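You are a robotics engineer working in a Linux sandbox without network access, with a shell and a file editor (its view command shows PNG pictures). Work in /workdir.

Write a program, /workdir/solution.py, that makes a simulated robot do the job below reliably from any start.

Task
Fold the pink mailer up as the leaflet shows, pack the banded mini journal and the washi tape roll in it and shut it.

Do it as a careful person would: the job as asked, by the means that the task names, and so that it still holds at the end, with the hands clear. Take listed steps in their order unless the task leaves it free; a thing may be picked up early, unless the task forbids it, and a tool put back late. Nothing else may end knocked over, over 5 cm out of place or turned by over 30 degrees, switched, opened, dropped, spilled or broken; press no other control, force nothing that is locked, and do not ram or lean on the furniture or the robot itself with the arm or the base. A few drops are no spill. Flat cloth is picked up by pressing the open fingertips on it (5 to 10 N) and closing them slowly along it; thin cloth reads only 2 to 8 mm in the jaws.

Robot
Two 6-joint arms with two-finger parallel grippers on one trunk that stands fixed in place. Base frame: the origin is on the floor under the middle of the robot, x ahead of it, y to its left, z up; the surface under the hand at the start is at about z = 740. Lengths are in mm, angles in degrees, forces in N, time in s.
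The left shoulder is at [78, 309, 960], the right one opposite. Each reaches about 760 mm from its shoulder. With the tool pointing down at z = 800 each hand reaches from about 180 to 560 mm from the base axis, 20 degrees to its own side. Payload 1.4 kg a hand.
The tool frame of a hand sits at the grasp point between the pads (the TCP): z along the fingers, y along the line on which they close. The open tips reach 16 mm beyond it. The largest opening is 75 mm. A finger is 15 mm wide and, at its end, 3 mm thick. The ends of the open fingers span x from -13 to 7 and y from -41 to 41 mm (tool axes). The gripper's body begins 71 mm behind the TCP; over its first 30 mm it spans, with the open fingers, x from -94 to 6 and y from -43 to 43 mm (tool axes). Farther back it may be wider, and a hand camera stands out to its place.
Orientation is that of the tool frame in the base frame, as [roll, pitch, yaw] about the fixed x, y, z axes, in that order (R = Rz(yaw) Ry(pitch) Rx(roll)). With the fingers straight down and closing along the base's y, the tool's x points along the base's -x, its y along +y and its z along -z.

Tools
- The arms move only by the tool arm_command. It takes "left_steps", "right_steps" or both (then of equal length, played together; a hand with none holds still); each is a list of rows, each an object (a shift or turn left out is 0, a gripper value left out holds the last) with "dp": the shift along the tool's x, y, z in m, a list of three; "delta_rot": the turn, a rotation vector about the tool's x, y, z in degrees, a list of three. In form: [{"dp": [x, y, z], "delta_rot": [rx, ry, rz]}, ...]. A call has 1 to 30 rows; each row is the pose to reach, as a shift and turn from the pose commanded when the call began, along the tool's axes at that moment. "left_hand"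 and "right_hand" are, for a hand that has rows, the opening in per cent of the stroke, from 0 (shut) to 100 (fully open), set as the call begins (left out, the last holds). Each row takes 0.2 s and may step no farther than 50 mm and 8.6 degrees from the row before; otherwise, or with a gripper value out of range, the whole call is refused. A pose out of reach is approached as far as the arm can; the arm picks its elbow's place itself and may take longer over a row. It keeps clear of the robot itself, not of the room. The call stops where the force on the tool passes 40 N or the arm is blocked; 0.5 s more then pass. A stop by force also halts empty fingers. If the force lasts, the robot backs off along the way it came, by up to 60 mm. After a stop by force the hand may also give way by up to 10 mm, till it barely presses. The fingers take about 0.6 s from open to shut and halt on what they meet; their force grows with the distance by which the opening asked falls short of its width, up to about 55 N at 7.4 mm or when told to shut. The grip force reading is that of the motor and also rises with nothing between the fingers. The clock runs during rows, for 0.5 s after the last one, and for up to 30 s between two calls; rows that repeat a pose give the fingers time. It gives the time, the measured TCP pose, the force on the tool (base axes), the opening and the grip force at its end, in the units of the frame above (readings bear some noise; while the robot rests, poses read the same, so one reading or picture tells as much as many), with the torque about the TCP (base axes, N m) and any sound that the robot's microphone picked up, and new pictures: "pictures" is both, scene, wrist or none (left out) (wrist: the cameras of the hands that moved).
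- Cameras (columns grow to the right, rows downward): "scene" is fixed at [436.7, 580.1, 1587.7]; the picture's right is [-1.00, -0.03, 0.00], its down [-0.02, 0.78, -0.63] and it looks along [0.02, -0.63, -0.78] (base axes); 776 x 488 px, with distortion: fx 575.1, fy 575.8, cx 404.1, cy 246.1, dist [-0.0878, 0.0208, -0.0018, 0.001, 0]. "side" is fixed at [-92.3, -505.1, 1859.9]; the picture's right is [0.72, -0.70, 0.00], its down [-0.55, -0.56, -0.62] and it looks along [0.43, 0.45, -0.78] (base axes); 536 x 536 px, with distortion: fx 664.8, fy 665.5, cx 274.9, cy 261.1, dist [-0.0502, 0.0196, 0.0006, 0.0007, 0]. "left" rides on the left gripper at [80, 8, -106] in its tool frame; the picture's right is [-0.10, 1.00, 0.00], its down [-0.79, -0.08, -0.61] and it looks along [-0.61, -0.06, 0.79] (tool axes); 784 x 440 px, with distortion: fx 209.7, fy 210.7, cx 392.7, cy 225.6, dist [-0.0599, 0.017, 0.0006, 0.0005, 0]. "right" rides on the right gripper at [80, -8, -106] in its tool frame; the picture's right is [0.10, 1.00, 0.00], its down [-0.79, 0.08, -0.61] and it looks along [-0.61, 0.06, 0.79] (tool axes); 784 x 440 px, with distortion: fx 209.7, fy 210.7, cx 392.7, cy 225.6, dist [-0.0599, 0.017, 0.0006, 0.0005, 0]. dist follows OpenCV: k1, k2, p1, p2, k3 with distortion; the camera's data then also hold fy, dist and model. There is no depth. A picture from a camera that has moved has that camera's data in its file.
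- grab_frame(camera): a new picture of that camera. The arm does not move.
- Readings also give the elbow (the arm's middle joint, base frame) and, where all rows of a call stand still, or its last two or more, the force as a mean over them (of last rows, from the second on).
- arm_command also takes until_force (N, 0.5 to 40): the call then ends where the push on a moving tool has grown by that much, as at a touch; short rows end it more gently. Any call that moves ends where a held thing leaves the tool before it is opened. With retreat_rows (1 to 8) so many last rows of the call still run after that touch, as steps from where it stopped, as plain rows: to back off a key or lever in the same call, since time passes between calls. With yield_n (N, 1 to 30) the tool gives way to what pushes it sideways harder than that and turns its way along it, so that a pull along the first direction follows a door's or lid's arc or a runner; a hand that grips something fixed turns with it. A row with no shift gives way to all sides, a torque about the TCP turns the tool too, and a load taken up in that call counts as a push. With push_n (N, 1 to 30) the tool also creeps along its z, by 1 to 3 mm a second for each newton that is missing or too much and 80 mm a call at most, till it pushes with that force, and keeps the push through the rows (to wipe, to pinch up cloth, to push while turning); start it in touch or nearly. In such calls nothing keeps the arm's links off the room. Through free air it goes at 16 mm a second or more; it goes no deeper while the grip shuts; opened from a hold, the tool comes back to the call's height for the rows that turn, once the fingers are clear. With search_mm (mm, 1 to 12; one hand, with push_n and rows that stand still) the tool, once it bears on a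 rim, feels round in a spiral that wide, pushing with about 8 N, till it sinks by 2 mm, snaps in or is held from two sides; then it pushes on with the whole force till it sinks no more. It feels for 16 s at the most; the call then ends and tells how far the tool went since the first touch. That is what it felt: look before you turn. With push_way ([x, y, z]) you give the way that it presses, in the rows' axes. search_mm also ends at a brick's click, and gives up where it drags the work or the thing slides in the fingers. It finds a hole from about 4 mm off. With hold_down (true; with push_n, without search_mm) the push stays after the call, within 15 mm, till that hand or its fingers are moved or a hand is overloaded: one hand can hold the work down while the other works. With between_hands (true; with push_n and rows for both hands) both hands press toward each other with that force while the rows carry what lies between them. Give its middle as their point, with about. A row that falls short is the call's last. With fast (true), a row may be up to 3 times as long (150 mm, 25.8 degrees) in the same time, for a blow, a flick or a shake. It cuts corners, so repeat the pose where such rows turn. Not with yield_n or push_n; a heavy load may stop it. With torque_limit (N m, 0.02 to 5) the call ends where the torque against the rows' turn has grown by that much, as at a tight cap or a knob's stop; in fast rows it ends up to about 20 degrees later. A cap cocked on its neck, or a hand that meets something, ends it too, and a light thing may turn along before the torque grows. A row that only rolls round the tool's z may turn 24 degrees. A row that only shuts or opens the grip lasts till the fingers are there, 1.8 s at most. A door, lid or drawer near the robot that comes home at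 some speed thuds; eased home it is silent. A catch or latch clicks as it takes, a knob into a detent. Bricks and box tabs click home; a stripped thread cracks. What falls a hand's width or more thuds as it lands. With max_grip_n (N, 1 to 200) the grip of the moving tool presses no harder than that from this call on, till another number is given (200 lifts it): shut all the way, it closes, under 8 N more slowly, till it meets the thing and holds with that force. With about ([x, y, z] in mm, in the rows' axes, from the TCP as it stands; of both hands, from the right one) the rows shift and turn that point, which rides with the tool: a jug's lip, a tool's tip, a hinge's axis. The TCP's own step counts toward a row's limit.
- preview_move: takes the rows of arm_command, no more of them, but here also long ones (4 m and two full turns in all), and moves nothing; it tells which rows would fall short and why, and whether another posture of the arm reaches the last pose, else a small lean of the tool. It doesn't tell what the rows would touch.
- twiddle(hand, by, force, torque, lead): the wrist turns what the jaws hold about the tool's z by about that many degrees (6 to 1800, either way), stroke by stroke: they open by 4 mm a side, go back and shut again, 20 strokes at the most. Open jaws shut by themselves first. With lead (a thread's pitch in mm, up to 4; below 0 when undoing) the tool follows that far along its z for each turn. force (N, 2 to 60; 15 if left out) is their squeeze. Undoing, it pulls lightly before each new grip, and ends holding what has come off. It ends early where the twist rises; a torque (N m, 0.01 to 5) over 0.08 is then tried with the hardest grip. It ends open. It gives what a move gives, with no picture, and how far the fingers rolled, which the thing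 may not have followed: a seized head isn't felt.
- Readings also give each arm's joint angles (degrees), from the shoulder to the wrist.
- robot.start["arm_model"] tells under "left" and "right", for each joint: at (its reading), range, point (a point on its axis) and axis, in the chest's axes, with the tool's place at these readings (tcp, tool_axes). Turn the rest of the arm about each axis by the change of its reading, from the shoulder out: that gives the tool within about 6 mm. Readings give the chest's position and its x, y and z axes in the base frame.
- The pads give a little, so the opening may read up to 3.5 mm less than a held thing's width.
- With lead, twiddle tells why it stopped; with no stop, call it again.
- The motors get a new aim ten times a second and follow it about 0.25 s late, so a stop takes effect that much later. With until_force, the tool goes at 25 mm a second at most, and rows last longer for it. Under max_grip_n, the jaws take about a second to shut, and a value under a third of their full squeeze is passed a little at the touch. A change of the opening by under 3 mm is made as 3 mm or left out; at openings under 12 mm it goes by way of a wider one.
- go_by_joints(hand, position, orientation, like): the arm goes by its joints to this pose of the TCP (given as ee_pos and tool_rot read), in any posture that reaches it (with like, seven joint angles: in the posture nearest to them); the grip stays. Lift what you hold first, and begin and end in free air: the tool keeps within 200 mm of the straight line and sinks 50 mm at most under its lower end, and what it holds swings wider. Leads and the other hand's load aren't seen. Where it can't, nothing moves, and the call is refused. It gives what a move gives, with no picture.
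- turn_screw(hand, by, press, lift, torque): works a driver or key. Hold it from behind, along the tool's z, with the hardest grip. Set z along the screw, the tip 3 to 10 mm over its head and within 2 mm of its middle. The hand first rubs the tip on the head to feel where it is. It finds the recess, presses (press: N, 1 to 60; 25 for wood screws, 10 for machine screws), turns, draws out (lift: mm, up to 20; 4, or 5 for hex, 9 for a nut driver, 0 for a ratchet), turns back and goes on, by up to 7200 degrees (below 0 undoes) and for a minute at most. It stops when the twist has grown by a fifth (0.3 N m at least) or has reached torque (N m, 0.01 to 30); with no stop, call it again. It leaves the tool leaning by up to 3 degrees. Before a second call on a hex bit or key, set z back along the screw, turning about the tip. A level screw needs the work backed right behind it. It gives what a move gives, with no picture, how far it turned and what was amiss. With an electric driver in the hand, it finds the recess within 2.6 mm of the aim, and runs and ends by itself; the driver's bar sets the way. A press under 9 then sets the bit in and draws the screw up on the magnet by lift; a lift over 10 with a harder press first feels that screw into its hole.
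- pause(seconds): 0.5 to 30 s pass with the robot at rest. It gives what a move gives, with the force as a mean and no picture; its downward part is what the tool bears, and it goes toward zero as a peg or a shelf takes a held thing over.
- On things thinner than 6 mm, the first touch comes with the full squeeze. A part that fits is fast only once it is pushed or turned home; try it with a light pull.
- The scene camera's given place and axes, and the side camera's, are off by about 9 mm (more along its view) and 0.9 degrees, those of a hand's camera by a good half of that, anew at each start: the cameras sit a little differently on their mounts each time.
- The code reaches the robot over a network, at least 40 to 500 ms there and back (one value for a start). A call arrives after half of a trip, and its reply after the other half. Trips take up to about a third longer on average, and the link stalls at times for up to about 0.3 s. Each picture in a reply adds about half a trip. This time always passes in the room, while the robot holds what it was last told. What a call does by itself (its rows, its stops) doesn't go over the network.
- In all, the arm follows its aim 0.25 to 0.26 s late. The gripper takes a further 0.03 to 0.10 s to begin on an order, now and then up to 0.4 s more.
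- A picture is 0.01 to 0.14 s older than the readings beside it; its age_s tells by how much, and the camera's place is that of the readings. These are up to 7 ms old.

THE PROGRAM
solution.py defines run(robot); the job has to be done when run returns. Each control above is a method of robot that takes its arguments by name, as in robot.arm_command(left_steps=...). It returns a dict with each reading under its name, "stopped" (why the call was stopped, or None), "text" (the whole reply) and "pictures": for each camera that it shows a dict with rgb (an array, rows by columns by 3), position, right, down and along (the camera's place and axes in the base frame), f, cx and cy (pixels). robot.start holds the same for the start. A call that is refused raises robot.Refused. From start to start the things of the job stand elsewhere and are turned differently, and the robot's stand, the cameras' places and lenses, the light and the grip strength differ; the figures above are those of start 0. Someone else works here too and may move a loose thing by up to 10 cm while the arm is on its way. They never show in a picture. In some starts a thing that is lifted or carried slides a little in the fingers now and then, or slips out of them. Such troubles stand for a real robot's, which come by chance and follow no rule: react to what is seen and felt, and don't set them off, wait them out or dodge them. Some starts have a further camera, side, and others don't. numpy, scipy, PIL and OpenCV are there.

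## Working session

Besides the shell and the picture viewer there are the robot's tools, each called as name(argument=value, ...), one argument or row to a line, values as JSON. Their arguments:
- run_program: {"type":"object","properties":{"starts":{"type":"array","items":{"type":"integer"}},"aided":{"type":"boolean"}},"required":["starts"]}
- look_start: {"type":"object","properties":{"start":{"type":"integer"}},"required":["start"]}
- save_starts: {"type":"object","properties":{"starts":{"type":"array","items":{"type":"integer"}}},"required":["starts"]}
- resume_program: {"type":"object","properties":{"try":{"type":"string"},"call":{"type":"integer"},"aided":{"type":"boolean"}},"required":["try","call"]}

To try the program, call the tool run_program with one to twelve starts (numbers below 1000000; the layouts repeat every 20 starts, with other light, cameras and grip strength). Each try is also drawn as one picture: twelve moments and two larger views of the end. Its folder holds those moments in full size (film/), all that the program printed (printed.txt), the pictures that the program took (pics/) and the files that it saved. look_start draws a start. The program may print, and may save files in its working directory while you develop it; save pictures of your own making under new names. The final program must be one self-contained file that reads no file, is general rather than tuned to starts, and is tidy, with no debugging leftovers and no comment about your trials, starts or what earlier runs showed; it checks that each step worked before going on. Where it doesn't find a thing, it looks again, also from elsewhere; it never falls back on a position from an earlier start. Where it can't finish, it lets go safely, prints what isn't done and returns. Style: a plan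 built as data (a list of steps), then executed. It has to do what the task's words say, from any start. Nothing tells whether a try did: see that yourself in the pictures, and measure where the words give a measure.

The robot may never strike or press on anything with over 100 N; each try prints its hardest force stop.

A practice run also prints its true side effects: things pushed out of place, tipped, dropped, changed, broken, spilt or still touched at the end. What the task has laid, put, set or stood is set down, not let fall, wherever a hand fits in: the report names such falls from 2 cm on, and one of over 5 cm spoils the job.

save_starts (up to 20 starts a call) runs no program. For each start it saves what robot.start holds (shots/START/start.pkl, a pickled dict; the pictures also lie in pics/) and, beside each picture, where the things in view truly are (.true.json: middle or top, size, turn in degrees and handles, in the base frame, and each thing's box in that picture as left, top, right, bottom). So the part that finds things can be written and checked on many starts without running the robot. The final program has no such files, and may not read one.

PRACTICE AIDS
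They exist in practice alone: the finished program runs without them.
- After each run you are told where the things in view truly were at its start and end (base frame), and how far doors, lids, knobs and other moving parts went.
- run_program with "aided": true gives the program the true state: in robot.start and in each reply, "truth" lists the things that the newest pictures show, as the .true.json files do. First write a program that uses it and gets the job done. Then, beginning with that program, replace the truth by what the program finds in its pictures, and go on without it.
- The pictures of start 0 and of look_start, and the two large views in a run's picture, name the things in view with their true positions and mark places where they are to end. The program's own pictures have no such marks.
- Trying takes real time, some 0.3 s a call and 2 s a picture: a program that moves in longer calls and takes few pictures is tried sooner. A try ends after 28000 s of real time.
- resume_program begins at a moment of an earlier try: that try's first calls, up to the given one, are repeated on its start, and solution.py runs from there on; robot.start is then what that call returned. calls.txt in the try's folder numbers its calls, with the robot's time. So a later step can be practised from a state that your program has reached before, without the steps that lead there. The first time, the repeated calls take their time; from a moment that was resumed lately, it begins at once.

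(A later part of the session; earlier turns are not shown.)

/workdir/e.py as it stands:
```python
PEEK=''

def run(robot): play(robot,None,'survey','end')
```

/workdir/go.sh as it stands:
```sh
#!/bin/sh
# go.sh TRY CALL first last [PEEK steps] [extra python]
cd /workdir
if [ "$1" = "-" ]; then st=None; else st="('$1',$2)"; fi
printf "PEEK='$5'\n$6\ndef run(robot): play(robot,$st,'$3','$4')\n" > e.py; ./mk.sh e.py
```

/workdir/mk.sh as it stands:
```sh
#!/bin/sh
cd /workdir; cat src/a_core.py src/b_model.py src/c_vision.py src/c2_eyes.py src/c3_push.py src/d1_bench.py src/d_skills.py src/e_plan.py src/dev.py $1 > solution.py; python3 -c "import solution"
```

```bash
cd /workdir; sed -n 1,330p src/d_skills.py
```

```text
# ---------------------------------------------------------------- handling the card

WALL = 57.9
SCOOP_PLACE, SCOOP_PIN = (350, 130, -112), (10, -10, 110, 15)


def flap_grip(side, lean=18, ahead=25, depth=20):
    """A grip on a side's inner wall, ahead of its middle, with the camera to the front."""
    return side + ' inner', tip_at((SIDE[side] * ahead, 56.9 - depth, 0), upright(0, lean, SIDE[side]))


def ear_grip(side, wall, lean, height=32, depth=20):
    """A grip on an ear, from its free end, with the camera toward the wall's foot."""
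    top = SIDE[side] * (1 if wall == 'front' else -1)
    return '%s %s ear' % (side, wall), tip_at((top * height, 48 - depth, 0), upright(0, -lean, -top))


LID_GRIP = 'lid', tip_at((-55, 78, 0), upright(0, -32, 1))
TUCK_GRIP = 'flap', tip_at((35, 32, 0), upright(0, 40, 1))


# How far each ear is swept and at what height; then, at three angles, the hand's heading, lean and spin.
EAR_SWEEPS = {
    'right back ear': (146, 12, (20, 115, 165), (95, 40, 30), (42, 42, 42), (-97, -80, -85)),
    'right front ear': (137, 12, (20, 115, 165), (78, 80, 105), (44, 42, 35), (0, -35, -75)),
    'left back ear': (146, 30, (0, 75, 145), (103, 50, 26), (32, 44, 47), (-102, -78, -78)),
    'left front ear': (142, 30, (0, 75, 145), (1, 29, 73), (20, 48, 57), (-91, -33, -45))}

WING_SWEEPS = {'right': ((98, 59, 62), (62, 42, 52), (-115, -122, -128)), 'left': ((102, 62, 46), (37, 45, 48), (-101, -116, -113))}


class FlapEdge:
    """Tool poses at the free edge of a side flap that lies flat, about the two creases at its top."""
    RADIUS, JAWS = 60.4, 44

    def __init__(self, frame, side):
        self.side, self.frame = SIDE[side], Mailer(frame).hinge(side + ' inner') @ shift(y=-3.5)

    def pad(self, width=JAWS):
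        return TIP - [0, self.side * width / 2, 0]

    def finger(self, point, force, slope, width):
        turn = rot(z=-self.side * np.interp(slope, [55, 75], [0, 12])) @ upright(slope, 18, self.side)
        return pushing(self.frame @ tip_at(point, turn, self.pad(width)[1]), self.frame[:3, :3] @ force, self.pad(width))

    def beside(self, out, up, thrust=0, press=0):
        """The outer pad on the table beside the edge, or so far from there."""
        return self.finger((25 * self.side, self.RADIUS + out, up - 2.5), (0, -thrust, -press), 83, self.JAWS)

    def bearing(self, angle, slope, sunk, thrust, width=JAWS):
        """The outer pad bearing the edge, which is raised by angle and has slid up the pad by sunk."""
        spring = 1.2 + 130 * np.radians(min(angle, 11 + 0.45 * angle)) / self.RADIUS
        force = polar(0, spring if thrust else 1, angle + 90) - polar(0, thrust, angle)
        return self.finger(polar(25 * self.side, self.RADIUS, angle) - polar(0, sunk, slope), force, slope, width)

    def under(self, pose):
        return np.hypot(*apply(inv(self.frame) @ pose, self.pad())[1:]) < self.RADIUS - 7


class SideFlap:
    """Tool poses at a side flap, given in its cross-section: outward and upward from the foot of its outer wall."""

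    def __init__(self, box, side):
        self.side, self.frame = SIDE[side], box.hinge(side + ' outer')

    def jaws(self, tip, slope, width, force=(0, 0), ahead=None, pinch=0):
        """The inner fingertip at tip, the fingers rising from it at slope; with pinch, that tip bears on the
        inner wall's foot and the other finger on the outer wall's top."""
        pad = TIP + [0, self.side * width / 2, 0]
        turn = upright(slope, np.interp(slope, [25, 50], [10, 31]), self.side)
        ahead = ahead or np.interp(tip[1], [10, 45], [16, 27])
        T, push = pushing(self.frame @ tip_at((self.side * ahead, *tip), turn, pad[1]), self.frame[:3, :3] @ (0, *force), pad)
        return T, push + np.r_[0, 0, 0, self.frame[:3, 0] * 45 * pinch]

    def astride(self, outer, top, inner, inside, outside, force=0, aside=0):
        """A fingertip on the inner wall and one on the outer, so far from their top, with the creases at these angles."""
        knee = polar(0, WALL, outer) + polar(0, 6.9, outer + top)
        a = (knee + polar(0, inside, outer + top + inner) + polar(0, 1.5, outer + top + inner - 90))[1:]
        span = (polar(0, WALL - outside, outer) + polar(0, 1.5, outer - 90))[1:] - a
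        width = np.linalg.norm(span)
        return self.jaws(a + (aside, 0), 90 + np.degrees(np.arctan2(*span[::-1])), width, polar(0, force, outer + 90)[1:]), width


# An item's size, the turns at which it is gripped, how far behind its middle and how hard, and its place across the floor.
Item = namedtuple('Item', 'width length turns offset squeeze place')
ITEMS = {'tape': Item(42, 42, range(0, 360, 15), 2, 10, 32), 'journal': Item(53, 74, (0, 180), 17, 35, -26)}

# For a wall: the stances on the way to its ear, the lean and skew of the bite, the stance of the twist and those after it.
TWISTS = {'back': ([(360, 220, -98, 35)], 20, 18, (357, 130, -98, 5, -7, 86), [(360, 220, -98, 35)]),
          'front': ([(365, 222, -80, 0, 0, 15), (368, 225, -62, -33)], 40, 8, (340, 115, -101, 20, 5, 115), [(375, 205, -90, 0, 0, 30), (375, 205, -90)])}


class Job(Bench):
    def insist(self, hand, way, within=2):
        """Press on till the fingertips are as far along way as they are aimed."""
        arm = self.rig[hand]
        for _ in range(8):
            if (apply(arm.aim, TIP) - apply(arm.pose, TIP)) @ way < within:
                return
            self.go(hand, arm.pushed(way))

    def scoop_merit(self):
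        """A function that tells how easily the left flap is scooped up where the mailer has these frames."""
        frame = on_table(*SCOOP_PLACE)
        edge, (name, grip) = FlapEdge(frame, 'left'), flap_grip('left')
        broken = Mailer(frame).folded({'left top': 94, 'left inner': 6}).panel(name) @ grip
        pin = frame @ tip_at((*SCOOP_PIN[:2], CARD), leaning('right', SCOOP_PIN[2], 35))
        keys = {'left': [edge.beside(0, 0, 11, 4), edge.bearing(26, 72, 2, 8), edge.bearing(36, 48, 12, 4), pushing(broken, apply(rot(z=SCOOP_PLACE[2]), (10, 0, -4)))],
                'right': [pushing(pin, down(SCOOP_PIN[3]))]}
        keys = {hand: inv(frame) @ [self.rig[hand].order(*key) for key in rows] for hand, rows in keys.items()}
        return lambda frames: np.min([leeways(hand, frames[:, None] @ commands).min(1) for hand, commands in keys.items()], 0)

    def line_up(self):
        """Push the flat mailer to where its left flap can be scooped up."""
        pusher = Pusher(self.eyes.views(), self.room, self.scoop_merit())
        for count in range(12):
            self.look()
            worth = pusher.worth(self.level()[None])[0]
            attainable, push = (worth, None) if worth > 9 else pusher.first_push(self.level(), 12, SCOOP_PLACE)
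            print('  worth %.0f of %.0f' % (worth, attainable), place_of(self.box.frame))  #dev
            if worth > max(3.3, attainable - 3 - count / 2):
                return
            require(attainable > 3.3, 'there is no room to push the mailer within reach')
            self.push(*push)
        raise Trouble('the mailer did not come within reach')

    def push(self, way, strides, turn):
        """Land a fingertip beside an edge of the flat mailer and slide it over the table."""
        hand, turn = PUSH_TURNS[turn]

        def finger(stride, out=0, up=0, press=0, thrust=0):
            frame = self.level() @ PUSH_MOTION[way, stride]
            heading = frame[:3, :3] @ PUSH_WAY[way]
            return pushing(tip_at(apply(frame, PUSH_POINT[way]) - out * heading + (0, 0, up), turn), thrust * heading + down(press))

        self.park(OTHER[hand], 400)
        before = self.level()
        self.reach(hand, finger(0, 12, 40)[0], 0)
        self.look(hand)
        if np.linalg.norm(gap(before, self.level())) > 12:
            return
        self.go(hand, finger(0, 12, 10), speed=60)
        self.rig.settle(hand)
        self.go(hand, finger(0, 12), finger(0, 12, 0, 4), speed=14)
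        self.go(hand, *[finger(stride, 0, 0, 4, 3) for stride in range(strides + 1)], speed=45)
        self.rig.learn_lag(hand, 0.6)
        self.go(hand, finger(strides, 0, 0, 2, 3))
        self.rig[hand].lag *= 0.3
        self.go(hand, finger(strides, 4, 3), finger(strides, 12, 50), speed=70)
        self.box = Mailer(self.level() @ PUSH_MOTION[way, strides], self.box.angles)
        print('  pushed', hand, PUSH_POINT[way], strides, 'to', place_of(self.box.frame))  #dev

    def bring(self, *goals, press=0, speed=110, spin=30):
        """Take the mailer through these states with the hands that hold it."""
        paths = {hand: [] for hand in self.grips}
        for goal in goals:
            ends = [gap(self.box.panel(name) @ grip, goal.panel(name) @ grip) for name, grip in self.grips.values()]
            count = 1 + int(max(max(np.linalg.norm(step[:3]) / 40, np.linalg.norm(step[3:]) / 11) for step in ends))
            for share in np.linspace(0, 1, count + 1)[1:]:
                state = self.box.toward(goal, share)
                for hand, (name, grip) in self.grips.items():
                    paths[hand].append(pushing(state.panel(name) @ grip, down(press)))
            self.box = goal
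        require(self.rig.move(paths, speed=speed, spin=spin), 'an arm was stopped with the mailer in its hand')
        for hand in self.grips:
            require(self.rig[hand].width > 1, 'the card slipped out of the %s hand' % hand)

    def bite(self, hand, name, grip, width, skew=0, run_up=45):
        """Come in along a panel, or askew to it, and close the jaws on it."""
        def poses():
            bitten = self.box.folded({name: self.box.angles[name] + skew})
            T = bitten.panel(name) @ grip
            return bitten, T, shift(*self.box.panel(name)[:3, 2] * -37 * sin(skew)) @ T

        self.approach(hand, lambda: back_off(poses()[2], run_up), width)
        bitten, T, opened = poses()
        self.go(hand, back_off(opened, run_up))
        self.rig.settle(hand)
        self.go(hand, opened, speed=50)
        self.peek('in', hand)  #dev
        self.go(hand, opened, T, width=0, max_grip_n=200, dwell=3, speed=40)
        self.box, self.grips[hand] = bitten, (name, grip)
        self.peek('bitten', hand)  #dev
        require(self.rig[hand].width > 1, 'the %s hand missed the %s' % (hand, name))

    def let_go(self, hand):
        T, (width, distance) = self.rig[hand].aim, (40, 70) if self.grips[hand][0] == 'lid' else (30, 45)
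        self.go(hand, T, T, back_off(T, distance), width=width, speed=70)
        del self.grips[hand]

    def pin(self, hand, point, turn, force, brace=(0, 0)):
        """Hold the mailer down with the shut fingers."""
        def pose(height):
            return self.level() @ shift(z=height) @ tip_at(point, turn)

        self.approach(hand, lambda: pose(45), 0)
        self.go(hand, pose(10), speed=70)
        self.rig.settle(hand, 1.5)
        self.go(hand, pose(-2), self.bearing_down(hand, pose(0), force, brace), speed=14)
        self.pins.add(hand)
        self.peek('pinned', hand)  #dev

    def bearing_down(self, hand, T, force, brace=(0, 0)):
        """A waypoint that presses down; far out, where the arm is soft, it leans outward a little."""
        outward = T[:3, 3] - [60, -300 * SIDE[hand], T[2, 3]]
        for slant in np.arange(0, 0.21, 0.04):
            push = self.level()[:3, :3] @ (*brace, -force) + outward / np.linalg.norm(outward) * slant * force
            trail = np.linalg.norm(gap(T, self.rig[hand].order(*pushing(T, push)))[:3])
            if trail < TRAIL:
                break
        return pushing(T, push * min(1, TRAIL / trail))

    def unpin(self, hand):
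        T = self.rig[hand].aim
        self.go(hand, shift(z=3) @ T, back_off(shift(z=25) @ T, 45), speed=70)
        self.pins.discard(hand)

    def pin_floor(self, hand, x, y, heading=45, force=17):
        self.pin(hand, (x, y, CARD), leaning(hand, heading, 35), force, (-3 * SIDE[hand], 0))

    def pin_wall(self, hand, y, *turn):
        self.pin(hand, (SIDE[hand] * 85, y, WALL + CARD), leaning(hand, *turn), 15, (-4.5 * SIDE[hand], 0))

    def lift_edge(self, hand, thrust, rows):
        """Land a pad beside a side flap, bear against its edge and go on through rows of bearings. Gives the lag in free air."""
        edge = FlapEdge(self.level(), hand)
        self.go(hand, edge.beside(6, 10), speed=50)
        self.rig.settle(hand, 1)
        free = self.rig[hand].lag.copy()
        self.go(hand, edge.beside(6, -1), edge.beside(6, 0, 0, 4), edge.beside(0, 0, thrust / 2.5, 4), edge.beside(0, 0, thrust, 4), speed=14)
        for bearings in rows:
            self.go(hand, *[edge.bearing(*bearing) for bearing in bearings], speed=45)
            self.peek('scoop', hand, all=[hand + ' outer', hand + ' top', hand + ' inner'])  #dev
            self.rig.learn_lag(hand, 0.5)
        return free

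    def scoop(self, hand):
        """Take hold of a flat side flap: bend its edge up till it stays off the table, then slide a pad in under it."""
        arm = self.rig[hand]
        self.approach(hand, lambda: FlapEdge(self.level(), hand).beside(6, 37)[0], FlapEdge.JAWS)
        for attempt in range(6):
            edge = FlapEdge(self.level(), hand)
            if attempt % 2:
                free = self.lift_edge(hand, 4, [[(9, 80, 4, 4), (18, 70, 7, 3), (26, 58, 10, 3)], [(36, 48, 14, 2)]])
                if edge.under(arm.pose):
                    break
            else:
                free = self.lift_edge(hand, 11, [[(9, 83, 2, 8), (18, 80, 2, 8), (26, 80, 2, 8)], [(42, 78, 2, 7)]])
            arm.lag = free
            self.go(hand, edge.beside(12, 32), speed=50)
            self.look(hand)
        else:
            raise Trouble('the %s flap did not lift' % hand)
        for row in ((44, 48, 20, 2), (50, 52, 22, 0)):
            self.go(hand, edge.bearing(*row), speed=50)
            self.rig.learn_lag(hand, 0.6)
        self.go(hand, edge.bearing(50, 52, 22, 0, 22), width=22)
        self.box = self.box.folded({hand + ' top': 26, hand + ' inner': 26})
        name, grip = self.grips[hand] = flap_grip(hand)
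        self.go(hand, self.box.panel(name) @ grip, width=0, max_grip_n=200, dwell=3)
        arm.lag = free
        self.peek('bitten', hand)  #dev
        require(arm.width > 1, 'the %s hand missed the flap' % hand)

    def lead_flap(self, hand, *rows, speed=50):
        """Lead the side flap in the hand through rows of its three angles, a thrust along its outer wall and a lift."""
        name, grip = self.grips[hand]
        path = []
        for outer, top, inner, thrust, lift in rows:
            self.box = self.box.folded({hand + ' outer': outer, hand + ' top': top, hand + ' inner': inner})
            T = self.box.panel(name) @ grip
            force = self.box.panel(hand + ' outer')[:3, :3] @ (0, -thrust, lift)
            path.append(pushing(T, force, apply(inv(T), self.box.panel(name)[:3, 3])))
        require(self.go(hand, *path, speed=speed), 'the %s arm was stopped at the side flap' % hand)

    def break_top(self, hand):
        """Of the two creases at a side wall's top, make the outer one give way: the thrust adds to its load."""
        self.lead_flap(hand, (0, 26, 24, 0, -4), (0, 30, 24, 6, -4), (0, 40, 22, 10, -4), speed=40)
        self.lead_flap(hand, *[(0, top, inner, 10, -4) for top, inner in ((52, 18), (64, 14), (76, 11), (88, 8), (94, 6))])
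        self.rig.wait(10)
        self.peek('top', hand)  #dev
        self.lead_flap(hand, (0, 82, 8, 0, -1), (0, 52, 6, 0, 0))

    def lift_wall(self, hand):
        """Lift a side's outer wall by its flap, so that a finger fits under it."""
        self.lead_flap(hand, (2, 60, 8, 0, 1), (12, 60, 8, 0, 4), (26, 55, 8, 0, 4), (44, 45, 6, 0, 3))
        self.peek('lifted', hand)  #dev
        self.lead_flap(hand, (24, 46, 9, 0, 0))
        self.let_go(hand)

    def stand_wall(self, hand):
        """Push a side's outer wall upright with the shut fingers."""
        def finger(angle, force=0, aside=0):
            tip = (polar(0, 47, angle) + polar(0, 5, angle - 90))[1:] + (aside, 0)
            return SideFlap(self.box, hand).jaws(tip, np.interp(angle, [20, 90], [28, 55]), 0, polar(0, force, angle + 90)[1:], 12)

        start = self.box.angles[hand + ' outer'] - 3
        self.reach(hand, back_off(finger(start, aside=25)[0], 30), 0)
        self.go(hand, finger(start, aside=25), speed=60)
        self.rig.settle(hand)
        free = self.rig[hand].lag.copy()
        for rows in (((start, 0), (30, 3), (45, 4), (60, 4)), ((75, 3), (89, 3))):
            self.go(hand, *[finger(max(angle, start), force) for angle, force in rows], speed=50)
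            self.rig.learn_lag(hand, 0.6)
        self.go(hand, finger(89, 3))
        self.rig.wait(10)
        self.peek('stood', hand)  #dev
        self.rig[hand].lag = free
        self.go(hand, finger(70), finger(50), finger(40, aside=25), speed=60)
        self.box = self.box.folded({hand + ' outer': 51})

    def poke_ear(self, hand, wall):
        """Sweep an ear round its upright crease with the shut fingers."""
        s, t, name = SIDE[hand], 1 if wall == 'back' else -1, '%s %s ear' % (hand, wall)
        goal, height, angles, *turns = EAR_SWEEPS[name]
        arm = self.rig[hand]

        def finger(angle, radius=33, force=0):
            C = self.box.hinge(name)
            point = apply(C, polar(-s * t * height, radius, angle) - polar(0, 5, angle + 90))
            point[2] = max(point[2], TABLE + 12)
            turn = rot(z=place_of(self.box.frame)[2]) @ leaning(hand, *[np.interp(angle, angles, row) for row in turns])
            return pushing(tip_at(point, turn) @ shift(x=4), C[:3, :3] @ polar(0, force, angle + 90))

        self.approach(hand, lambda: back_off(finger(-30, 45)[0], 25), 0)
        self.go(hand, finger(-30, 45), speed=60)
        self.rig.settle(hand, 2)
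        free = arm.lag.copy()
```

```bash
cd /workdir; sed -n 331,640p src/d_skills.py
```

```text
        for angle in (0, 20, 40, 60, 85, 110, goal - 10, goal):
            self.go(hand, finger(angle, force=1.5), speed=60)
            self.rig.learn_lag(hand, 0.6)
        self.peek('poked', hand)  #dev
        self.rig.wait(15)
        arm.lag = free
        self.go(hand, *[finger(a) for a in (120, 100, 85, 65)], finger(50, 45), back_off(finger(45, 55)[0], 40), speed=70)
        self.box = self.box.folded({name: 82})

    def steady_back(self, hand, *place):
        """Take the lid with the left hand and hold the back wall upright, and the mailer down, by it."""
        name, grip = LID_GRIP
        straight = self.box.folded({'back': 88, 'lid': 0})
        T = straight.panel(name) @ grip
        opened = shift(*apply(self.box.panel(name) @ grip, TIP - [0, 0, 30]) - apply(T, TIP - [0, 0, 30])) @ T
        self.reach(hand, back_off(opened, 60), 62)
        self.rig.settle(hand, 2)
        self.go(hand, opened, speed=60)
        self.go(hand, opened, pushing(T, down(2)), width=0, max_grip_n=200, dwell=3, speed=60)
        require(self.rig[hand].width > 1, 'the left hand missed the lid')
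        self.box, self.grips[hand] = straight, LID_GRIP
        self.look()
        self.bring(self.stand(self.box.folded({'back': 89, 'lid': 9}), *place), press=-1, speed=60)
        self.bring(self.box, press=7)

    def right_front(self):
        """Push the front wall upright; it stays close to that."""
        def finger(angle, force=0, off=4):
            P = self.box.folded({'front': angle}).panel('front')
            turn = rot(z=place_of(self.box.frame)[2]) @ leaning('right', 45, 25, 50)
            return pushing(tip_at(apply(P, (-45, 45, -off)), turn), P[:3, 2] * force)

        start = self.box.angles['front']
        self.reach('right', finger(start, off=20)[0], 0)
        self.rig.settle('right', 2)
        self.go('right', finger(85, 0.5), finger(96, 0.5), speed=25, dwell=2)
        self.peek('front', 'right')  #dev
        self.go('right', finger(start, off=20), speed=20)
        self.box = self.box.folded({'front': 85})

    def roll_wall(self, hand):
        """With a finger on either side, roll a side's inner wall over the ears and squeeze it till its tab is in the slot."""
        flap, arm = SideFlap(self.box, hand), self.rig[hand]
        (ready, _), width = flap.astride(55, 70, 14, 42, 20, aside=45)
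        self.reach(hand, ready, width)
        self.rig.settle(hand)
        free = arm.lag.copy()
        for rows in ([(55, 70, 14, 42, 20, 1, 20), (57, 70, 14, 42, 20, 1), (70, 70, 14, 42, 20, 1)],
                     [(80, 70, 14, 42, 20, 1), (86, 70, 16, 41, 20, 1)]):
            self.go(hand, *[flap.astride(*row)[0] for row in rows], speed=50)
            self.rig.learn_lag(hand, 0.5)
        self.peek('up', hand)  #dev
        for row in ((82, 20, 42, 26), (90, 32, 42, 32), (92, 48, 42, 37), (92, 64, 42, 40)):
            pose, width = flap.astride(89, *row, 1)
            self.go(hand, pose, speed=30, width=width, max_grip_n=200, dwell=2)
            self.rig.learn_lag(hand, 0.4)
        self.peek('over', hand)  #dev
        arm.lag = free
        self.go(hand, flap.jaws((-31, 11), 90, 33), width=33, speed=25, dwell=1)
        self.rig.learn_lag(hand, 0.6)
        self.box = self.box.folded({hand + ' outer': 90, hand + ' top': 76, hand + ' inner': 103, hand + ' front ear': 90, hand + ' back ear': 90})
        self.go(hand, flap.jaws((-14.5, 16), 91, 22, pinch=2), width=22, speed=15, dwell=2)
        self.peek('w22', hand)  #dev
        arm.lag = free
        self.seat_tab(hand)
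        self.box = self.box.folded({hand + ' top': 93, hand + ' inner': 86, 'front': 88})

    def seat_tab(self, hand):
        """Pinch the foot of a rolled wall over its slot and stroke it down."""
        flap, arm, clicks = SideFlap(self.box, hand), self.rig[hand], self.rig.clicks

        def pinch(height, force, pinch=0):
            return flap.jaws((-8, height), 91, 9, (0, -force), pinch=pinch)

        for attempt in range(3):
            for width in (5, 11, 8):
                self.go(hand, pinch(17, 2, 2), width=width, speed=15, dwell=3)
            require(arm.width < 12, 'the %s wall did not close on its ears' % hand)
            self.peek('shut', hand, all=[hand + ' outer', hand + ' top', hand + ' inner'])  #dev
            self.go(hand, pinch(16, 6, 7), pinch(12, 15, 7), speed=15, dwell=3)
            self.peek('slid', hand, all=[hand + ' outer', hand + ' top', hand + ' inner'])  #dev
            self.go(hand, pinch(12, 2, 2), speed=30)
            middle = apply(inv(flap.frame) @ arm.pose, TIP - [0, 0, 26])[1]
            self.box = Mailer(shift(*flap.frame[:3, 1] * (middle + 3.2)) @ self.box.frame, self.box.angles)
            flap = SideFlap(self.box, hand)
            if self.rig.clicks > clicks:
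                break
            self.go(hand, flap.jaws((-10, 17), 91, 13), width=13, speed=30, dwell=2)
        self.go(hand, flap.jaws((-16.5, 14), 90, 26), width=26, speed=60, dwell=1)
        self.peek('open', hand)  #dev
        self.go(hand, flap.jaws((-16.5, 68), 90, 26, ahead=28), speed=50)

    def take_flap(self, hand):
        """Take a side flap by its inner wall."""
        if hand in self.grips:
            return
        if self.box.corners_of(hand + ' inner')[:, 2].max() > TABLE + 30:
            self.bite(hand, *flap_grip(hand), 30)
        else:
            self.scoop(hand)

    def crease_flap(self, hand):
        self.take_flap(hand)
        self.break_top(hand)

    def twist_wall(self, wall):
        """With an ear in the right hand, bend its wall far over; the left hand turns the rest of the mailer against it."""
        ear, (before, lean, skew, stance, after) = 'right %s ear' % wall, TWISTS[wall]
        if wall == 'back':
            self.bring(self.box.placed(*place_of(self.box.frame), 20))
        self.bring(*[self.stand(self.box, *place) for place in before])
        self.look()
        self.bite('right', *ear_grip('right', wall, lean), 55, skew)
        self.bring(self.box.folded({wall: 160, ear: -8}).placed(*stance))
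        self.peek('twisted', 'right')  #dev
        self.rig.wait(22)
        self.bring(*[self.stand(self.box.folded({wall: 86, ear: 0}), *place) for place in after])
        self.let_go('right')

    def prepare_wall(self, hand, crease):
        self.take_flap(hand)
        if crease:
            self.break_top(hand)
        self.lift_wall(hand)

    def roll_right_wall(self):
        self.right_front()
        self.roll_wall('right')

    def move_by_lid(self, *place):
        """Slide the mailer to a place with the hand that holds its lid."""
        self.park('right')
        self.bring(self.stand(self.box.folded({'lid': 2}), *place), press=-1)
        self.look()
        self.rig.learn_lag('left')
        self.bring(self.stand(self.box, *place), press=-1)
        self.rig['left'].lag *= 0.3
        self.bring(self.box, press=6)
        self.bring(self.box.folded({'lid': -16}), press=6, speed=60)
        self.peek('leant', 'left')  #dev
        self.bring(self.box.folded({'lid': -3}), press=1, speed=60)

    def seek_item(self, name, views, middle, span):
        """How clearly the views show an item near middle, and the frame under it."""
        found = []
        for base in (4, 0):
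            score, frame = PATTERNS[name].seek(views, 16 + base, middle, span, self.box)
            if (self.room(frame[:3, 3], ['board']) < 0) == (base > 0):
                found.append((score, shift(z=base) @ frame))
        return max(found, key=lambda row: row[0], default=(0, frame))

    def grasp(self, name, frame):
        """The pose in which the right hand takes an item most easily."""
        item, card = ITEMS[name], cKDTree(self.box.dots())

        def pose(turn, lean):
            return frame @ rot(z=turn) @ tip_at((0, -item.offset, 4), leaning('right', 0, lean))

        def ease(way):
            poses = [shift(z=z) @ pose(*way) for z in (0, 45)]
            q = inverse('right', np.array(poses))[0]
            room = self.rig.clearance('right', q, lambda points: np.minimum(card.query(points)[0], self.room(points, ['leaflet'])))[:, -32:].min()
            return min(12, leeway('right', poses), room) + way[1] / 10 - abs(q[0, 5]) / 100

        return pose(*max(product(item.turns, (29, 22, 15)), key=ease))

    def pick(self, name):
        item = ITEMS[name]
        frame = self.spot(lambda views: self.seek_item(name, views, self.fixtures['board'][:2, 3], 100))
        for _ in range(4):
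            self.reach('right', shift(z=45) @ self.grasp(name, frame), STROKE)
            self.go('right', self.rig['right'].aim)
            score, seen = self.seek_item(name, self.eyes.views(), frame[:2, 3], 30)
            print('  hover', round(score, 2), place_of(seen))  #dev
            require(score > 0.6, 'the %s is no longer there' % name)
            T, frame = self.grasp(name, seen), seen
            if np.linalg.norm(gap(shift(z=45) @ T, self.rig['right'].aim)) < 25:
                break
        self.go('right', shift(z=45) @ T, shift(z=20) @ T, speed=70)
        self.rig.settle('right', 1)
        self.go('right', T, speed=25)
        self.go('right', T, width=0, max_grip_n=item.squeeze, dwell=7)
        self.go('right', shift(z=35) @ T, speed=70)

    def pack(self, name):
        """Set an item down on the floor; it is carried low, and the hand leans to the front, away from the lid."""
        hand, item, arm = 'right', ITEMS[name], self.rig['right']

        def over(height, x=item.place):
            return self.level() @ tip_at((x, -19 - height / 20, CARD + 4 + height), leaning(hand, 0, 29))

        def carry(*poses, speed):
            self.go(hand, *poses, speed=speed)
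            require(abs(arm.width - item.width) < 6, 'the %s is not in the hand' % name)

        self.pick(name)
        gate = over(36, 155)
        halfway = forward(hand, inverse(hand, np.array([arm.aim, gate]))[0].mean(0))[0]
        middle = (apply(arm.aim, TIP) + apply(gate, TIP)) / 2 + self.level()[:3, 0] * 25
        carry(shift(*middle - apply(halfway, TIP)) @ halfway, gate, speed=120)
        self.look(hand)
        carry(over(36, 155), over(74, 140), over(74), over(45), speed=100)
        self.rig.settle(hand)
        carry(over(12), speed=50)
        self.rig.settle(hand, 1)
        self.go(hand, over(-1), speed=14, dwell=1)
        self.peek('down', hand)  #dev
        self.go(hand, over(0), width=item.width + 7, dwell=3)
        self.go(hand, over(75), shift(z=15) @ back_off(over(75), 30), speed=60)

    def pin_contents(self, hand, *turn):
        self.pin(hand, (-12, -10, CARD + 16), leaning(hand, *turn), 15)

    def fold_wing(self, hand, goal=158):
        """Sweep a wing of the upright lid round, nearly onto the lid, with the shut fingers."""
        s, name, arm = SIDE[hand], hand + ' wing', self.rig[hand]

        def finger(angle, radius=40, force=0):
            C = self.box.hinge(name)
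            turn = rot(z=place_of(self.box.frame)[2]) @ leaning(hand, *[np.interp(angle, (0, 80, 155), row) for row in WING_SWEEPS[hand]])
            point = apply(C, polar(-s * 55, radius, angle) - polar(0, 5, angle + 90))
            return pushing(tip_at(point, turn) @ shift(x=4), C[:3, :3] @ polar(0, force, angle + 90))

        self.approach(hand, lambda: back_off(finger(-25, 45)[0], 25), 0)
        self.go(hand, finger(-25, 45), speed=60)
        self.rig.settle(hand, 2)
        free = arm.lag.copy()
        for angle in (0, 20, 40, 60, 85, 110, 135, goal - 10, goal):
            self.go(hand, finger(angle, force=2), speed=60)
            self.rig.learn_lag(hand, 0.6)
            self.peek('wing %d' % angle, hand)  #dev
        self.rig.wait(22)
        arm.lag = free
        self.go(hand, *[finger(a) for a in (135, 115, 95, 75)], finger(65, 50), back_off(finger(65, 55)[0], 40), speed=70)
        self.box = self.box.folded({name: 90})

    def bend_tuck(self, hand, goal=122):
        """Bend the tuck flap in the jaws as far as the wrist turns, and then on with one finger."""
        (name, grip), arm = TUCK_GRIP, self.rig[hand]

        def finger(angle, width, force):
            P = self.box.folded({'lid': 2, name: angle}).panel(name)
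            turn = self.box.hinge(name) @ upright(np.interp(angle, (80, 130), (74, 66)), 40, 1)
            turn[:3, 3] = 0
            drag = (60 - force * (32 + 100 * cos(angle))) / (100 * sin(angle)) if force else 0
            return pushing(tip_at(apply(P, (35, 32, -1.5)), turn, -width / 2), P[:3, :3] @ (0, drag, force), TIP - [0, width / 2, 0])

        self.bite(hand, name, grip, 40, 18, 32)
        for angle, force in ((25, 4), (50, 3.5), (78, 2.5)):
            self.box = self.box.folded({name: angle})
            T = self.box.panel(name) @ grip
            self.go(hand, pushing(T, self.box.panel('lid')[:3, 2] * -force, apply(inv(T), self.box.panel(name)[:3, 3])), speed=50)
            self.peek('tuck', hand)  #dev
        self.grips.pop(hand)
        for angle, width, force in ((80, 3, 4), (84, 9, 6), (90, 16, 6), (98, 26, 5.5), (goal, 28, 5)):
            self.go(hand, finger(angle, width, force), width=width, speed=40)
            self.peek('tuck %d' % angle, hand, all=['lid', 'flap'])  #dev
        self.insist(hand, self.box.folded({name: goal}).panel(name)[:3, 2])
        self.peek('bent', hand, all=['lid', 'flap'])  #dev
        self.rig.wait(4)
        self.go(hand, finger(90, 28, 3), finger(60, 28, 0), back_off(finger(52, 28, 0)[0], 50), speed=50)
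        self.box = self.box.folded({name: 70})

    def shut_lid(self, hand, x=15, lean=46):
        """With a finger on the tuck flap and one on the lid, lead the flap in behind the front wall and press the lid down."""
        arm, rest = self.rig[hand], self.box.angles

        def jaws(point, tilt, across, force):
            T = self.level() @ tip_at(point, rot(x=90) @ upright(tilt, lean, 1), across)
            return pushing(T, down(force))

        def on(name, along, lid, flap=0):
            return apply(Mailer(shift(), rest).folded({'lid': lid, 'flap': flap}).panel(name), (x, along, -1.5))

        def astride(lid, flap, force, off=0):
            tilt = max(-12, lid + flap / 2 - 90)
            width = min(48, (35 * sin(flap) + 1.5 * (1 - cos(flap))) / cos(lid - tilt))
            return jaws(on('flap', 35, lid, flap) + (0, 0, off), tilt, width / 2, force), width

        (ready, _), width = astride(rest['lid'], rest['flap'], 0, 25)
        self.reach(hand, ready, width)
        self.look(hand)
        self.go(hand, astride(rest['lid'], rest['flap'], 0, 8)[0], speed=40)
        self.rig.settle(hand, 1)
        free = arm.lag.copy()
        for row in ((6, 70, 2), (9, 80, 3.5), (13, 90, 4.5), (20, 99, 5), (30, 106, 5), (42, 112, 4.5), (52, 115, 4), (60, 116, 4), (67, 115, 4)):
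            pose, width = astride(*row)
            self.go(hand, pose, width=width, max_grip_n=200, speed=35)
            self.rig.learn_lag(hand, 0.6)
            self.peek('tuck %s' % (row,), hand, all=['lid', 'flap'])  #dev
        for lid, tilt, width, force in ((69, 27, 44, 3), (72, 12, 56, 4), (84, 0, 62, 5)):
            self.go(hand, jaws(on('lid', 67, lid), tilt, -width / 2, force), width=width, speed=25)
            self.peek('down %d' % lid, hand, all=['lid', 'flap'])  #dev
        arm.lag = free
        self.go(hand, jaws(on('lid', 67, 92), 0, -31, 10), speed=14, dwell=2)
        self.peek('down', hand, all=['lid', 'flap'])  #dev
        self.rig.wait(20)
        self.box = self.box.folded({'lid': 90, 'flap': 90})
        self.go(hand, jaws(on('lid', 67, 90), 0, -31, 0), jaws(on('lid', 67, 90) + (0, 0, 50), 0, -31, 0), speed=40)
        self.peek('shut', hand, all=['lid', 'flap'])  #dev

    def release(self, hand):
        if hand in self.grips:
            self.let_go(hand)
        elif hand in self.pins:
            self.unpin(hand)

    def wait_clear(self):
        self.rig.wait(20)
```

```bash
cd /workdir; ./go.sh - 0 survey end "stand2 roll2 shut"
```

```text
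(no output)
```

run_program(
  starts=[0,3,16,7],
  aided=true,
)

```text
start 0: the program ran to its end; ended at 1264 s after 700 calls; force stops 0; side effects: none; picture: runs/117_start0/film.png
truly, at the start (base frame, mm): pink mailer middle [390.0, 70.0, 741.0], turned -108.0 degrees; banded mini journal middle [508.0, -229.0, 752.0], turned -5.0 degrees; pink mailer inside top [394.0, 69.0, 743.0], turned -108.0 degrees; washi tape roll middle [495.0, -323.0, 752.0], turned 171.0 degrees; order board middle [503.0, -269.0, 742.0], turned -9.0 degrees; pink mailer right inner wall middle [333.0, -102.0, 741.0], turned to -0.0 degrees (shut 90.0, open 0.0); pink mailer right wall top middle [343.0, -72.0, 741.0], turned to -0.0 degrees (shut 90.0, open 0.0); pink mailer right back ear middle [431.0, -57.0, 741.0], turned to 0.0 degrees (shut 90.0, open 0.0); pink mailer right outer wall middle [353.0, -42.0, 741.0], turned to -0.0 degrees (shut 90.0, open 0.0); pink mailer right lid wing middle [511.0, -73.0, 741.0], turned to 0.0 degrees (shut 90.0, open 0.0); pink mailer right front ear middle [281.0, -7.0, 741.0], turned to -0.0 degrees (shut 90.0, open 0.0); pink mailer left front ear middle [349.0, 197.0, 741.0], turned to -0.0 degrees (shut 90.0, open 0.0); pink mailer back wall middle [467.0, 45.0, 741.0], turned to -0.0 degrees (shut 90.0, open 0.0); pink mailer left inner wall middle [447.0, 242.0, 741.0], turned to -0.0 degrees (shut 90.0, open 0.0); pink mailer lid middle [542.0, 20.0, 741.0], turned to -0.0 degrees (shut 90.0, open 0.0); pink mailer left wall top middle [437.0, 212.0, 741.0], turned to -0.0 degrees (shut 90.0, open 0.0)
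truly, at the end (base frame, mm): pink mailer left wall top middle [393.0, 178.0, 799.0], turned to 90.5 degrees (shut 90.0, open 0.0); pink mailer right wall top middle [400.0, 8.0, 800.0], turned to 86.7 degrees (shut 90.0, open 0.0); pink mailer left outer wall middle [393.0, 181.0, 771.0], turned to 89.5 degrees (shut 90.0, open 0.0); pink mailer right outer wall middle [400.0, 4.0, 771.0], turned to 89.5 degrees (shut 90.0, open 0.0); pink mailer left lid wing middle [394.0, 170.0, 776.0], turned to 89.1 degrees (shut 90.0, open 0.0); pink mailer left inner wall middle [393.0, 174.0, 771.0], turned to 88.8 degrees (shut 90.0, open 0.0); pink mailer right inner wall middle [400.0, 11.0, 772.0], turned to 92.6 degrees (shut 90.0, open 0.0); pink mailer right lid wing middle [401.0, 18.0, 776.0], turned to 94.7 degrees (shut 90.0, open 0.0); pink mailer lid middle [397.0, 93.0, 797.0], turned to 91.2 degrees (shut 90.0, open 0.0); pink mailer tuck flap middle [348.0, 91.0, 770.0], turned to 88.4 degrees (shut 90.0, open 0.0); pink mailer front wall middle [345.0, 91.0, 770.0], turned to 89.3 degrees (shut 90.0, open 0.0); pink mailer back wall middle [448.0, 95.0, 771.0], turned to 91.1 degrees (shut 90.0, open 0.0); order board middle [503.0, -269.0, 742.0], turned -9.0 degrees
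truly, parts that move: pink mailer right inner wall turns from 90 (shut) to 0 (open) degrees: -0 at the start, -8.7 to 110.1 on the way, 92.6 at the end; pink mailer right wall top turns from 90 (shut) to 0 (open) degrees: -0 at the start, -0 to 94.8 on the way, 86.7 at the end; pink mailer right back ear turns from 90 (shut) to 0 (open) degrees: 0 at the start, -19.3 to 144.2 on the way, 89.4 at the end; pink mailer right outer wall turns from 90 (shut) to 0 (open) degrees: -0 at the start, -0.1 to 90.5 on the way, 89.5 at the end; pink mailer right lid wing turns from 90 (shut) to 0 (open) degrees: 0 at the start, -4.4 to 158.2 on the way, 94.7 at the end; pink mailer right front ear turns from 90 (shut) to 0 (open) degrees: -0 at the start, -18.3 to 135.8 on the way, 89.4 at the end; pink mailer left front ear turns from 90 (shut) to 0 (open) degrees: -0 at the start, -18.4 to 144.2 on the way, 89.4 at the end; pink mailer back wall turns from 90 (shut) to 0 (open) degrees: -0 at the start, -0.7 to 91.8 on the way, 91.1 at the end
done 1 cheats 999s

start 3: the program ran to its end; ended at 1080 s after 704 calls; force stops 0; side effects: none; picture: runs/117_start3/film.png
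truly, at the start (base frame, mm): pink mailer middle [379.0, -17.0, 741.0], turned -102.0 degrees; banded mini journal middle [346.0, -327.0, 752.0], turned 100.0 degrees; pink mailer inside top [383.0, -18.0, 743.0], turned -102.0 degrees; washi tape roll middle [440.0, -317.0, 752.0], turned -84.0 degrees; pink mailer front wall middle [301.0, -1.0, 741.0], turned to 0.0 degrees (shut 90.0, open 0.0); pink mailer right front ear middle [280.0, -106.0, 741.0], turned to -0.0 degrees (shut 90.0, open 0.0); pink mailer left front ear middle [324.0, 104.0, 741.0], turned to -0.0 degrees (shut 90.0, open 0.0); pink mailer right outer wall middle [355.0, -132.0, 741.0], turned to -0.0 degrees (shut 90.0, open 0.0); pink mailer left outer wall middle [403.0, 98.0, 741.0], turned to -0.0 degrees (shut 90.0, open 0.0); order board middle [386.0, -323.0, 742.0], turned 96.0 degrees; pink mailer right wall top middle [348.0, -164.0, 741.0], turned to -0.0 degrees (shut 90.0, open 0.0); pink mailer right inner wall middle [342.0, -195.0, 741.0], turned to -0.0 degrees (shut 90.0, open 0.0); pink mailer back wall middle [458.0, -34.0, 741.0], turned to -0.0 degrees (shut 90.0, open 0.0); pink mailer left wall top middle [410.0, 130.0, 741.0], turned to -0.0 degrees (shut 90.0, open 0.0); pink mailer right back ear middle [435.0, -138.0, 741.0], turned to 0.0 degrees (shut 90.0, open 0.0); pink mailer left inner wall middle [417.0, 160.0, 741.0], turned to -0.0 degrees (shut 90.0, open 0.0)
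truly, at the end (base frame, mm): banded mini journal middle [390.0, 93.0, 751.0], turned 89.0 degrees; pink mailer left lid wing middle [396.0, 160.0, 814.0], turned to -36.9 degrees (shut 90.0, open 0.0); pink mailer right wall top middle [390.0, -19.0, 799.0], turned to 93.9 degrees (shut 90.0, open 0.0); pink mailer left wall top middle [395.0, 151.0, 799.0], turned to 94.3 degrees (shut 90.0, open 0.0); pink mailer right lid wing middle [390.0, -11.0, 781.0], turned to 90.1 degrees (shut 90.0, open 0.0); pink mailer right outer wall middle [390.0, -23.0, 771.0], turned to 89.5 degrees (shut 90.0, open 0.0); pink mailer right inner wall middle [390.0, -15.0, 771.0], turned to 85.4 degrees (shut 90.0, open 0.0); pink mailer left outer wall middle [395.0, 154.0, 771.0], turned to 89.5 degrees (shut 90.0, open 0.0); pink mailer lid middle [393.0, 66.0, 802.0], turned to 86.4 degrees (shut 90.0, open 0.0); pink mailer tuck flap middle [344.0, 67.0, 778.0], turned to 93.0 degrees (shut 90.0, open 0.0); pink mailer front wall middle [341.0, 67.0, 770.0], turned to 89.2 degrees (shut 90.0, open 0.0); pink mailer back wall middle [443.0, 65.0, 771.0], turned to 91.1 degrees (shut 90.0, open 0.0); order board middle [386.0, -323.0, 742.0], turned 96.0 degrees
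truly, parts that move: pink mailer front wall turns from 90 (shut) to 0 (open) degrees: 0 at the start, -0.3 to 141.9 on the way, 89.2 at the end; pink mailer right front ear turns from 90 (shut) to 0 (open) degrees: -0 at the start, -15.2 to 135.4 on the way, 89.4 at the end; pink mailer left front ear turns from 90 (shut) to 0 (open) degrees: -0 at the start, -16.4 to 145.4 on the way, 89.4 at the end; pink mailer right outer wall turns from 90 (shut) to 0 (open) degrees: -0 at the start, -0.1 to 90.5 on the way, 89.5 at the end; pink mailer left outer wall turns from 90 (shut) to 0 (open) degrees: -0 at the start, -4.7 to 90.5 on the way, 89.5 at the end; pink mailer right wall top turns from 90 (shut) to 0 (open) degrees: -0 at the start, -0 to 99.6 on the way, 93.9 at the end; pink mailer right inner wall turns from 90 (shut) to 0 (open) degrees: -0 at the start, -11.2 to 109.1 on the way, 85.4 at the end; pink mailer back wall turns from 90 (shut) to 0 (open) degrees: -0 at the start, -0.2 to 92.7 on the way, 91.1 at the end
done 5 cheats 914s

start 16: the program ran to its end; ended at 262 s after 166 calls; force stops 0; side effects: mailer left inner is still touched; picture: runs/117_start16/film.png
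truly, at the start (base frame, mm): pink mailer middle [428.0, 204.0, 742.0], turned -94.0 degrees; banded mini journal middle [411.0, -140.0, 752.0], turned -138.0 degrees; pink mailer inside top [432.0, 203.0, 743.0], turned -94.0 degrees; washi tape roll middle [353.0, -65.0, 752.0], turned 38.0 degrees; pink mailer front wall middle [348.0, 209.0, 742.0], turned to 0.0 degrees (shut 90.0, open 0.0); order board middle [386.0, -109.0, 742.0], turned -142.0 degrees; pink mailer right front ear middle [342.0, 101.0, 742.0], turned to -0.0 degrees (shut 90.0, open 0.0); pink mailer left front ear middle [355.0, 316.0, 742.0], turned to -0.0 degrees (shut 90.0, open 0.0); pink mailer right inner wall middle [416.0, 23.0, 742.0], turned to 0.0 degrees (shut 90.0, open 0.0); pink mailer right outer wall middle [420.0, 86.0, 742.0], turned to -0.0 degrees (shut 90.0, open 0.0); pink mailer left outer wall middle [435.0, 321.0, 742.0], turned to -0.0 degrees (shut 90.0, open 0.0); pink mailer right wall top middle [418.0, 54.0, 742.0], turned to 0.0 degrees (shut 90.0, open 0.0); pink mailer back wall middle [508.0, 198.0, 742.0], turned to -0.0 degrees (shut 90.0, open 0.0); pink mailer left wall top middle [437.0, 353.0, 742.0], turned to 0.0 degrees (shut 90.0, open 0.0); pink mailer right back ear middle [500.0, 91.0, 742.0], turned to -0.0 degrees (shut 90.0, open 0.0); pink mailer left back ear middle [513.0, 306.0, 742.0], turned to 0.0 degrees (shut 90.0, open 0.0)
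truly, at the end (base frame, mm): pink mailer middle [358.0, 223.0, 766.0], turned -86.0 degrees; banded mini journal middle [411.0, -140.0, 752.0], turned -138.0 degrees; pink mailer inside top [361.0, 223.0, 768.0], turned -86.0 degrees; washi tape roll middle [353.0, -65.0, 752.0], turned 38.0 degrees; pink mailer left inner wall middle [340.0, 388.0, 799.0], turned to 13.0 degrees (shut 90.0, open 0.0); pink mailer left wall top middle [347.0, 371.0, 774.0], turned to 42.2 degrees (shut 90.0, open 0.0); pink mailer left outer wall middle [349.0, 340.0, 770.0], turned to 0.4 degrees (shut 90.0, open 0.0); pink mailer right lid wing middle [398.0, 124.0, 880.0], turned to 0.2 degrees (shut 90.0, open 0.0); pink mailer left front ear middle [273.0, 325.0, 754.0], turned to 0.1 degrees (shut 90.0, open 0.0); pink mailer left back ear middle [400.0, 332.0, 808.0], turned to -8.9 degrees (shut 90.0, open 0.0); pink mailer right wall top middle [369.0, 74.0, 760.0], turned to -0.0 degrees (shut 90.0, open 0.0); pink mailer right inner wall middle [371.0, 42.0, 759.0], turned to -0.0 degrees (shut 90.0, open 0.0); pink mailer right back ear middle [413.0, 118.0, 800.0], turned to -5.1 degrees (shut 90.0, open 0.0); pink mailer right outer wall middle [366.0, 106.0, 762.0], turned to -0.0 degrees (shut 90.0, open 0.0); pink mailer left lid wing middle [384.0, 319.0, 887.0], turned to 0.1 degrees (shut 90.0, open 0.0); pink mailer right front ear middle [288.0, 111.0, 746.0], turned to 0.4 degrees (shut 90.0, open 0.0)
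truly, parts that move: pink mailer front wall turns from 90 (shut) to 0 (open) degrees: 0 at the start, 0 to 1 on the way, 1 at the end; pink mailer right front ear turns from 90 (shut) to 0 (open) degrees: -0 at the start, -0 to 0.4 on the way, 0.4 at the end; pink mailer left front ear turns from 90 (shut) to 0 (open) degrees: -0 at the start, -0 to 0.1 on the way, 0.1 at the end; pink mailer right inner wall turns from 90 (shut) to 0 (open) degrees: 0 at the start, 0 to 0 on the way, -0 at the end; pink mailer right outer wall turns from 90 (shut) to 0 (open) degrees: -0 at the start, -0 to 0.3 on the way, -0 at the end; pink mailer left outer wall turns from 90 (shut) to 0 (open) degrees: -0 at the start, -3.6 to 13.3 on the way, 0.4 at the end; pink mailer right wall top turns from 90 (shut) to 0 (open) degrees: 0 at the start, 0 to 0 on the way, -0 at the end; pink mailer back wall turns from 90 (shut) to 0 (open) degrees: -0 at the start, -1.3 to 87.1 on the way, 87.1 at the end
FAILED front 162 Trouble('an arm was stopped with the mailer in its hand')

start 7: the program ran to its end; ended at 113 s after 90 calls; force stops 0; side effects: none; picture: runs/117_start7/film.png
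truly, at the start (base frame, mm): pink mailer middle [325.0, 184.0, 741.0], turned -60.0 degrees; banded mini journal middle [488.0, -197.0, 752.0], turned 176.0 degrees; pink mailer inside top [328.0, 186.0, 743.0], turned -60.0 degrees; washi tape roll middle [501.0, -103.0, 752.0], turned -8.0 degrees; pink mailer back wall middle [395.0, 224.0, 741.0], turned to -0.0 degrees (shut 90.0, open 0.0); pink mailer left back ear middle [341.0, 316.0, 741.0], turned to 0.0 degrees (shut 90.0, open 0.0); pink mailer front wall middle [255.0, 144.0, 741.0], turned to 0.0 degrees (shut 90.0, open 0.0); pink mailer left outer wall middle [267.0, 286.0, 741.0], turned to -0.0 degrees (shut 90.0, open 0.0); pink mailer right back ear middle [447.0, 129.0, 741.0], turned to 0.0 degrees (shut 90.0, open 0.0); pink mailer lid middle [464.0, 263.0, 741.0], turned to -0.0 degrees (shut 90.0, open 0.0); pink mailer right outer wall middle [383.0, 82.0, 741.0], turned to -0.0 degrees (shut 90.0, open 0.0); pink mailer left wall top middle [251.0, 314.0, 741.0], turned to -0.0 degrees (shut 90.0, open 0.0); pink mailer left front ear middle [203.0, 238.0, 741.0], turned to -0.0 degrees (shut 90.0, open 0.0); pink mailer left lid wing middle [416.0, 348.0, 741.0], turned to 0.0 degrees (shut 90.0, open 0.0); pink mailer right front ear middle [309.0, 51.0, 741.0], turned to -0.0 degrees (shut 90.0, open 0.0); pink mailer right wall top middle [399.0, 54.0, 741.0], turned to -0.0 degrees (shut 90.0, open 0.0)
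truly, at the end (base frame, mm): pink mailer middle [325.0, 184.0, 741.0], turned -60.0 degrees; banded mini journal middle [488.0, -197.0, 752.0], turned 176.0 degrees; pink mailer inside top [328.0, 186.0, 743.0], turned -60.0 degrees; washi tape roll middle [501.0, -103.0, 752.0], turned -8.0 degrees; order board middle [493.0, -157.0, 742.0], turned 172.0 degrees; pink mailer left inner wall middle [236.0, 342.0, 741.0], turned to -0.0 degrees (shut 90.0, open 0.0); pink mailer left back ear middle [341.0, 316.0, 741.0], turned to 0.0 degrees (shut 90.0, open 0.0); pink mailer left wall top middle [251.0, 314.0, 741.0], turned to -0.0 degrees (shut 90.0, open 0.0); pink mailer left lid wing middle [416.0, 348.0, 741.0], turned to 0.0 degrees (shut 90.0, open 0.0); pink mailer left outer wall middle [267.0, 286.0, 741.0], turned to -0.0 degrees (shut 90.0, open 0.0); pink mailer right inner wall middle [414.0, 26.0, 741.0], turned to -0.0 degrees (shut 90.0, open 0.0); pink mailer left front ear middle [203.0, 238.0, 741.0], turned to -0.0 degrees (shut 90.0, open 0.0); pink mailer lid middle [464.0, 263.0, 741.0], turned to -0.0 degrees (shut 90.0, open 0.0); pink mailer back wall middle [395.0, 224.0, 741.0], turned to -0.0 degrees (shut 90.0, open 0.0); pink mailer right wall top middle [399.0, 54.0, 741.0], turned to -0.0 degrees (shut 90.0, open 0.0); pink mailer tuck flap middle [529.0, 300.0, 741.0], turned to -0.0 degrees (shut 90.0, open 0.0)
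truly, parts that move: pink mailer back wall turns from 90 (shut) to 0 (open) degrees: -0 at the start, -0 to -0 on the way, -0 at the end; pink mailer left back ear turns from 90 (shut) to 0 (open) degrees: 0 at the start, 0 to 0 on the way, 0 at the end; pink mailer front wall turns from 90 (shut) to 0 (open) degrees: 0 at the start, 0 to 0 on the way, 0 at the end; pink mailer left outer wall turns from 90 (shut) to 0 (open) degrees: -0 at the start, -0 to -0 on the way, -0 at the end; pink mailer right back ear turns from 90 (shut) to 0 (open) degrees: 0 at the start, 0 to 0 on the way, 0 at the end; pink mailer lid turns from 90 (shut) to 0 (open) degrees: -0 at the start, -0 to -0 on the way, -0 at the end; pink mailer right outer wall turns from 90 (shut) to 0 (open) degrees: -0 at the start, -0 to -0 on the way, -0 at the end; pink mailer left wall top turns from 90 (shut) to 0 (open) degrees: -0 at the start, -0 to -0 on the way, -0 at the end
FAILED survey 86 Trouble('it is not to be seen')
```

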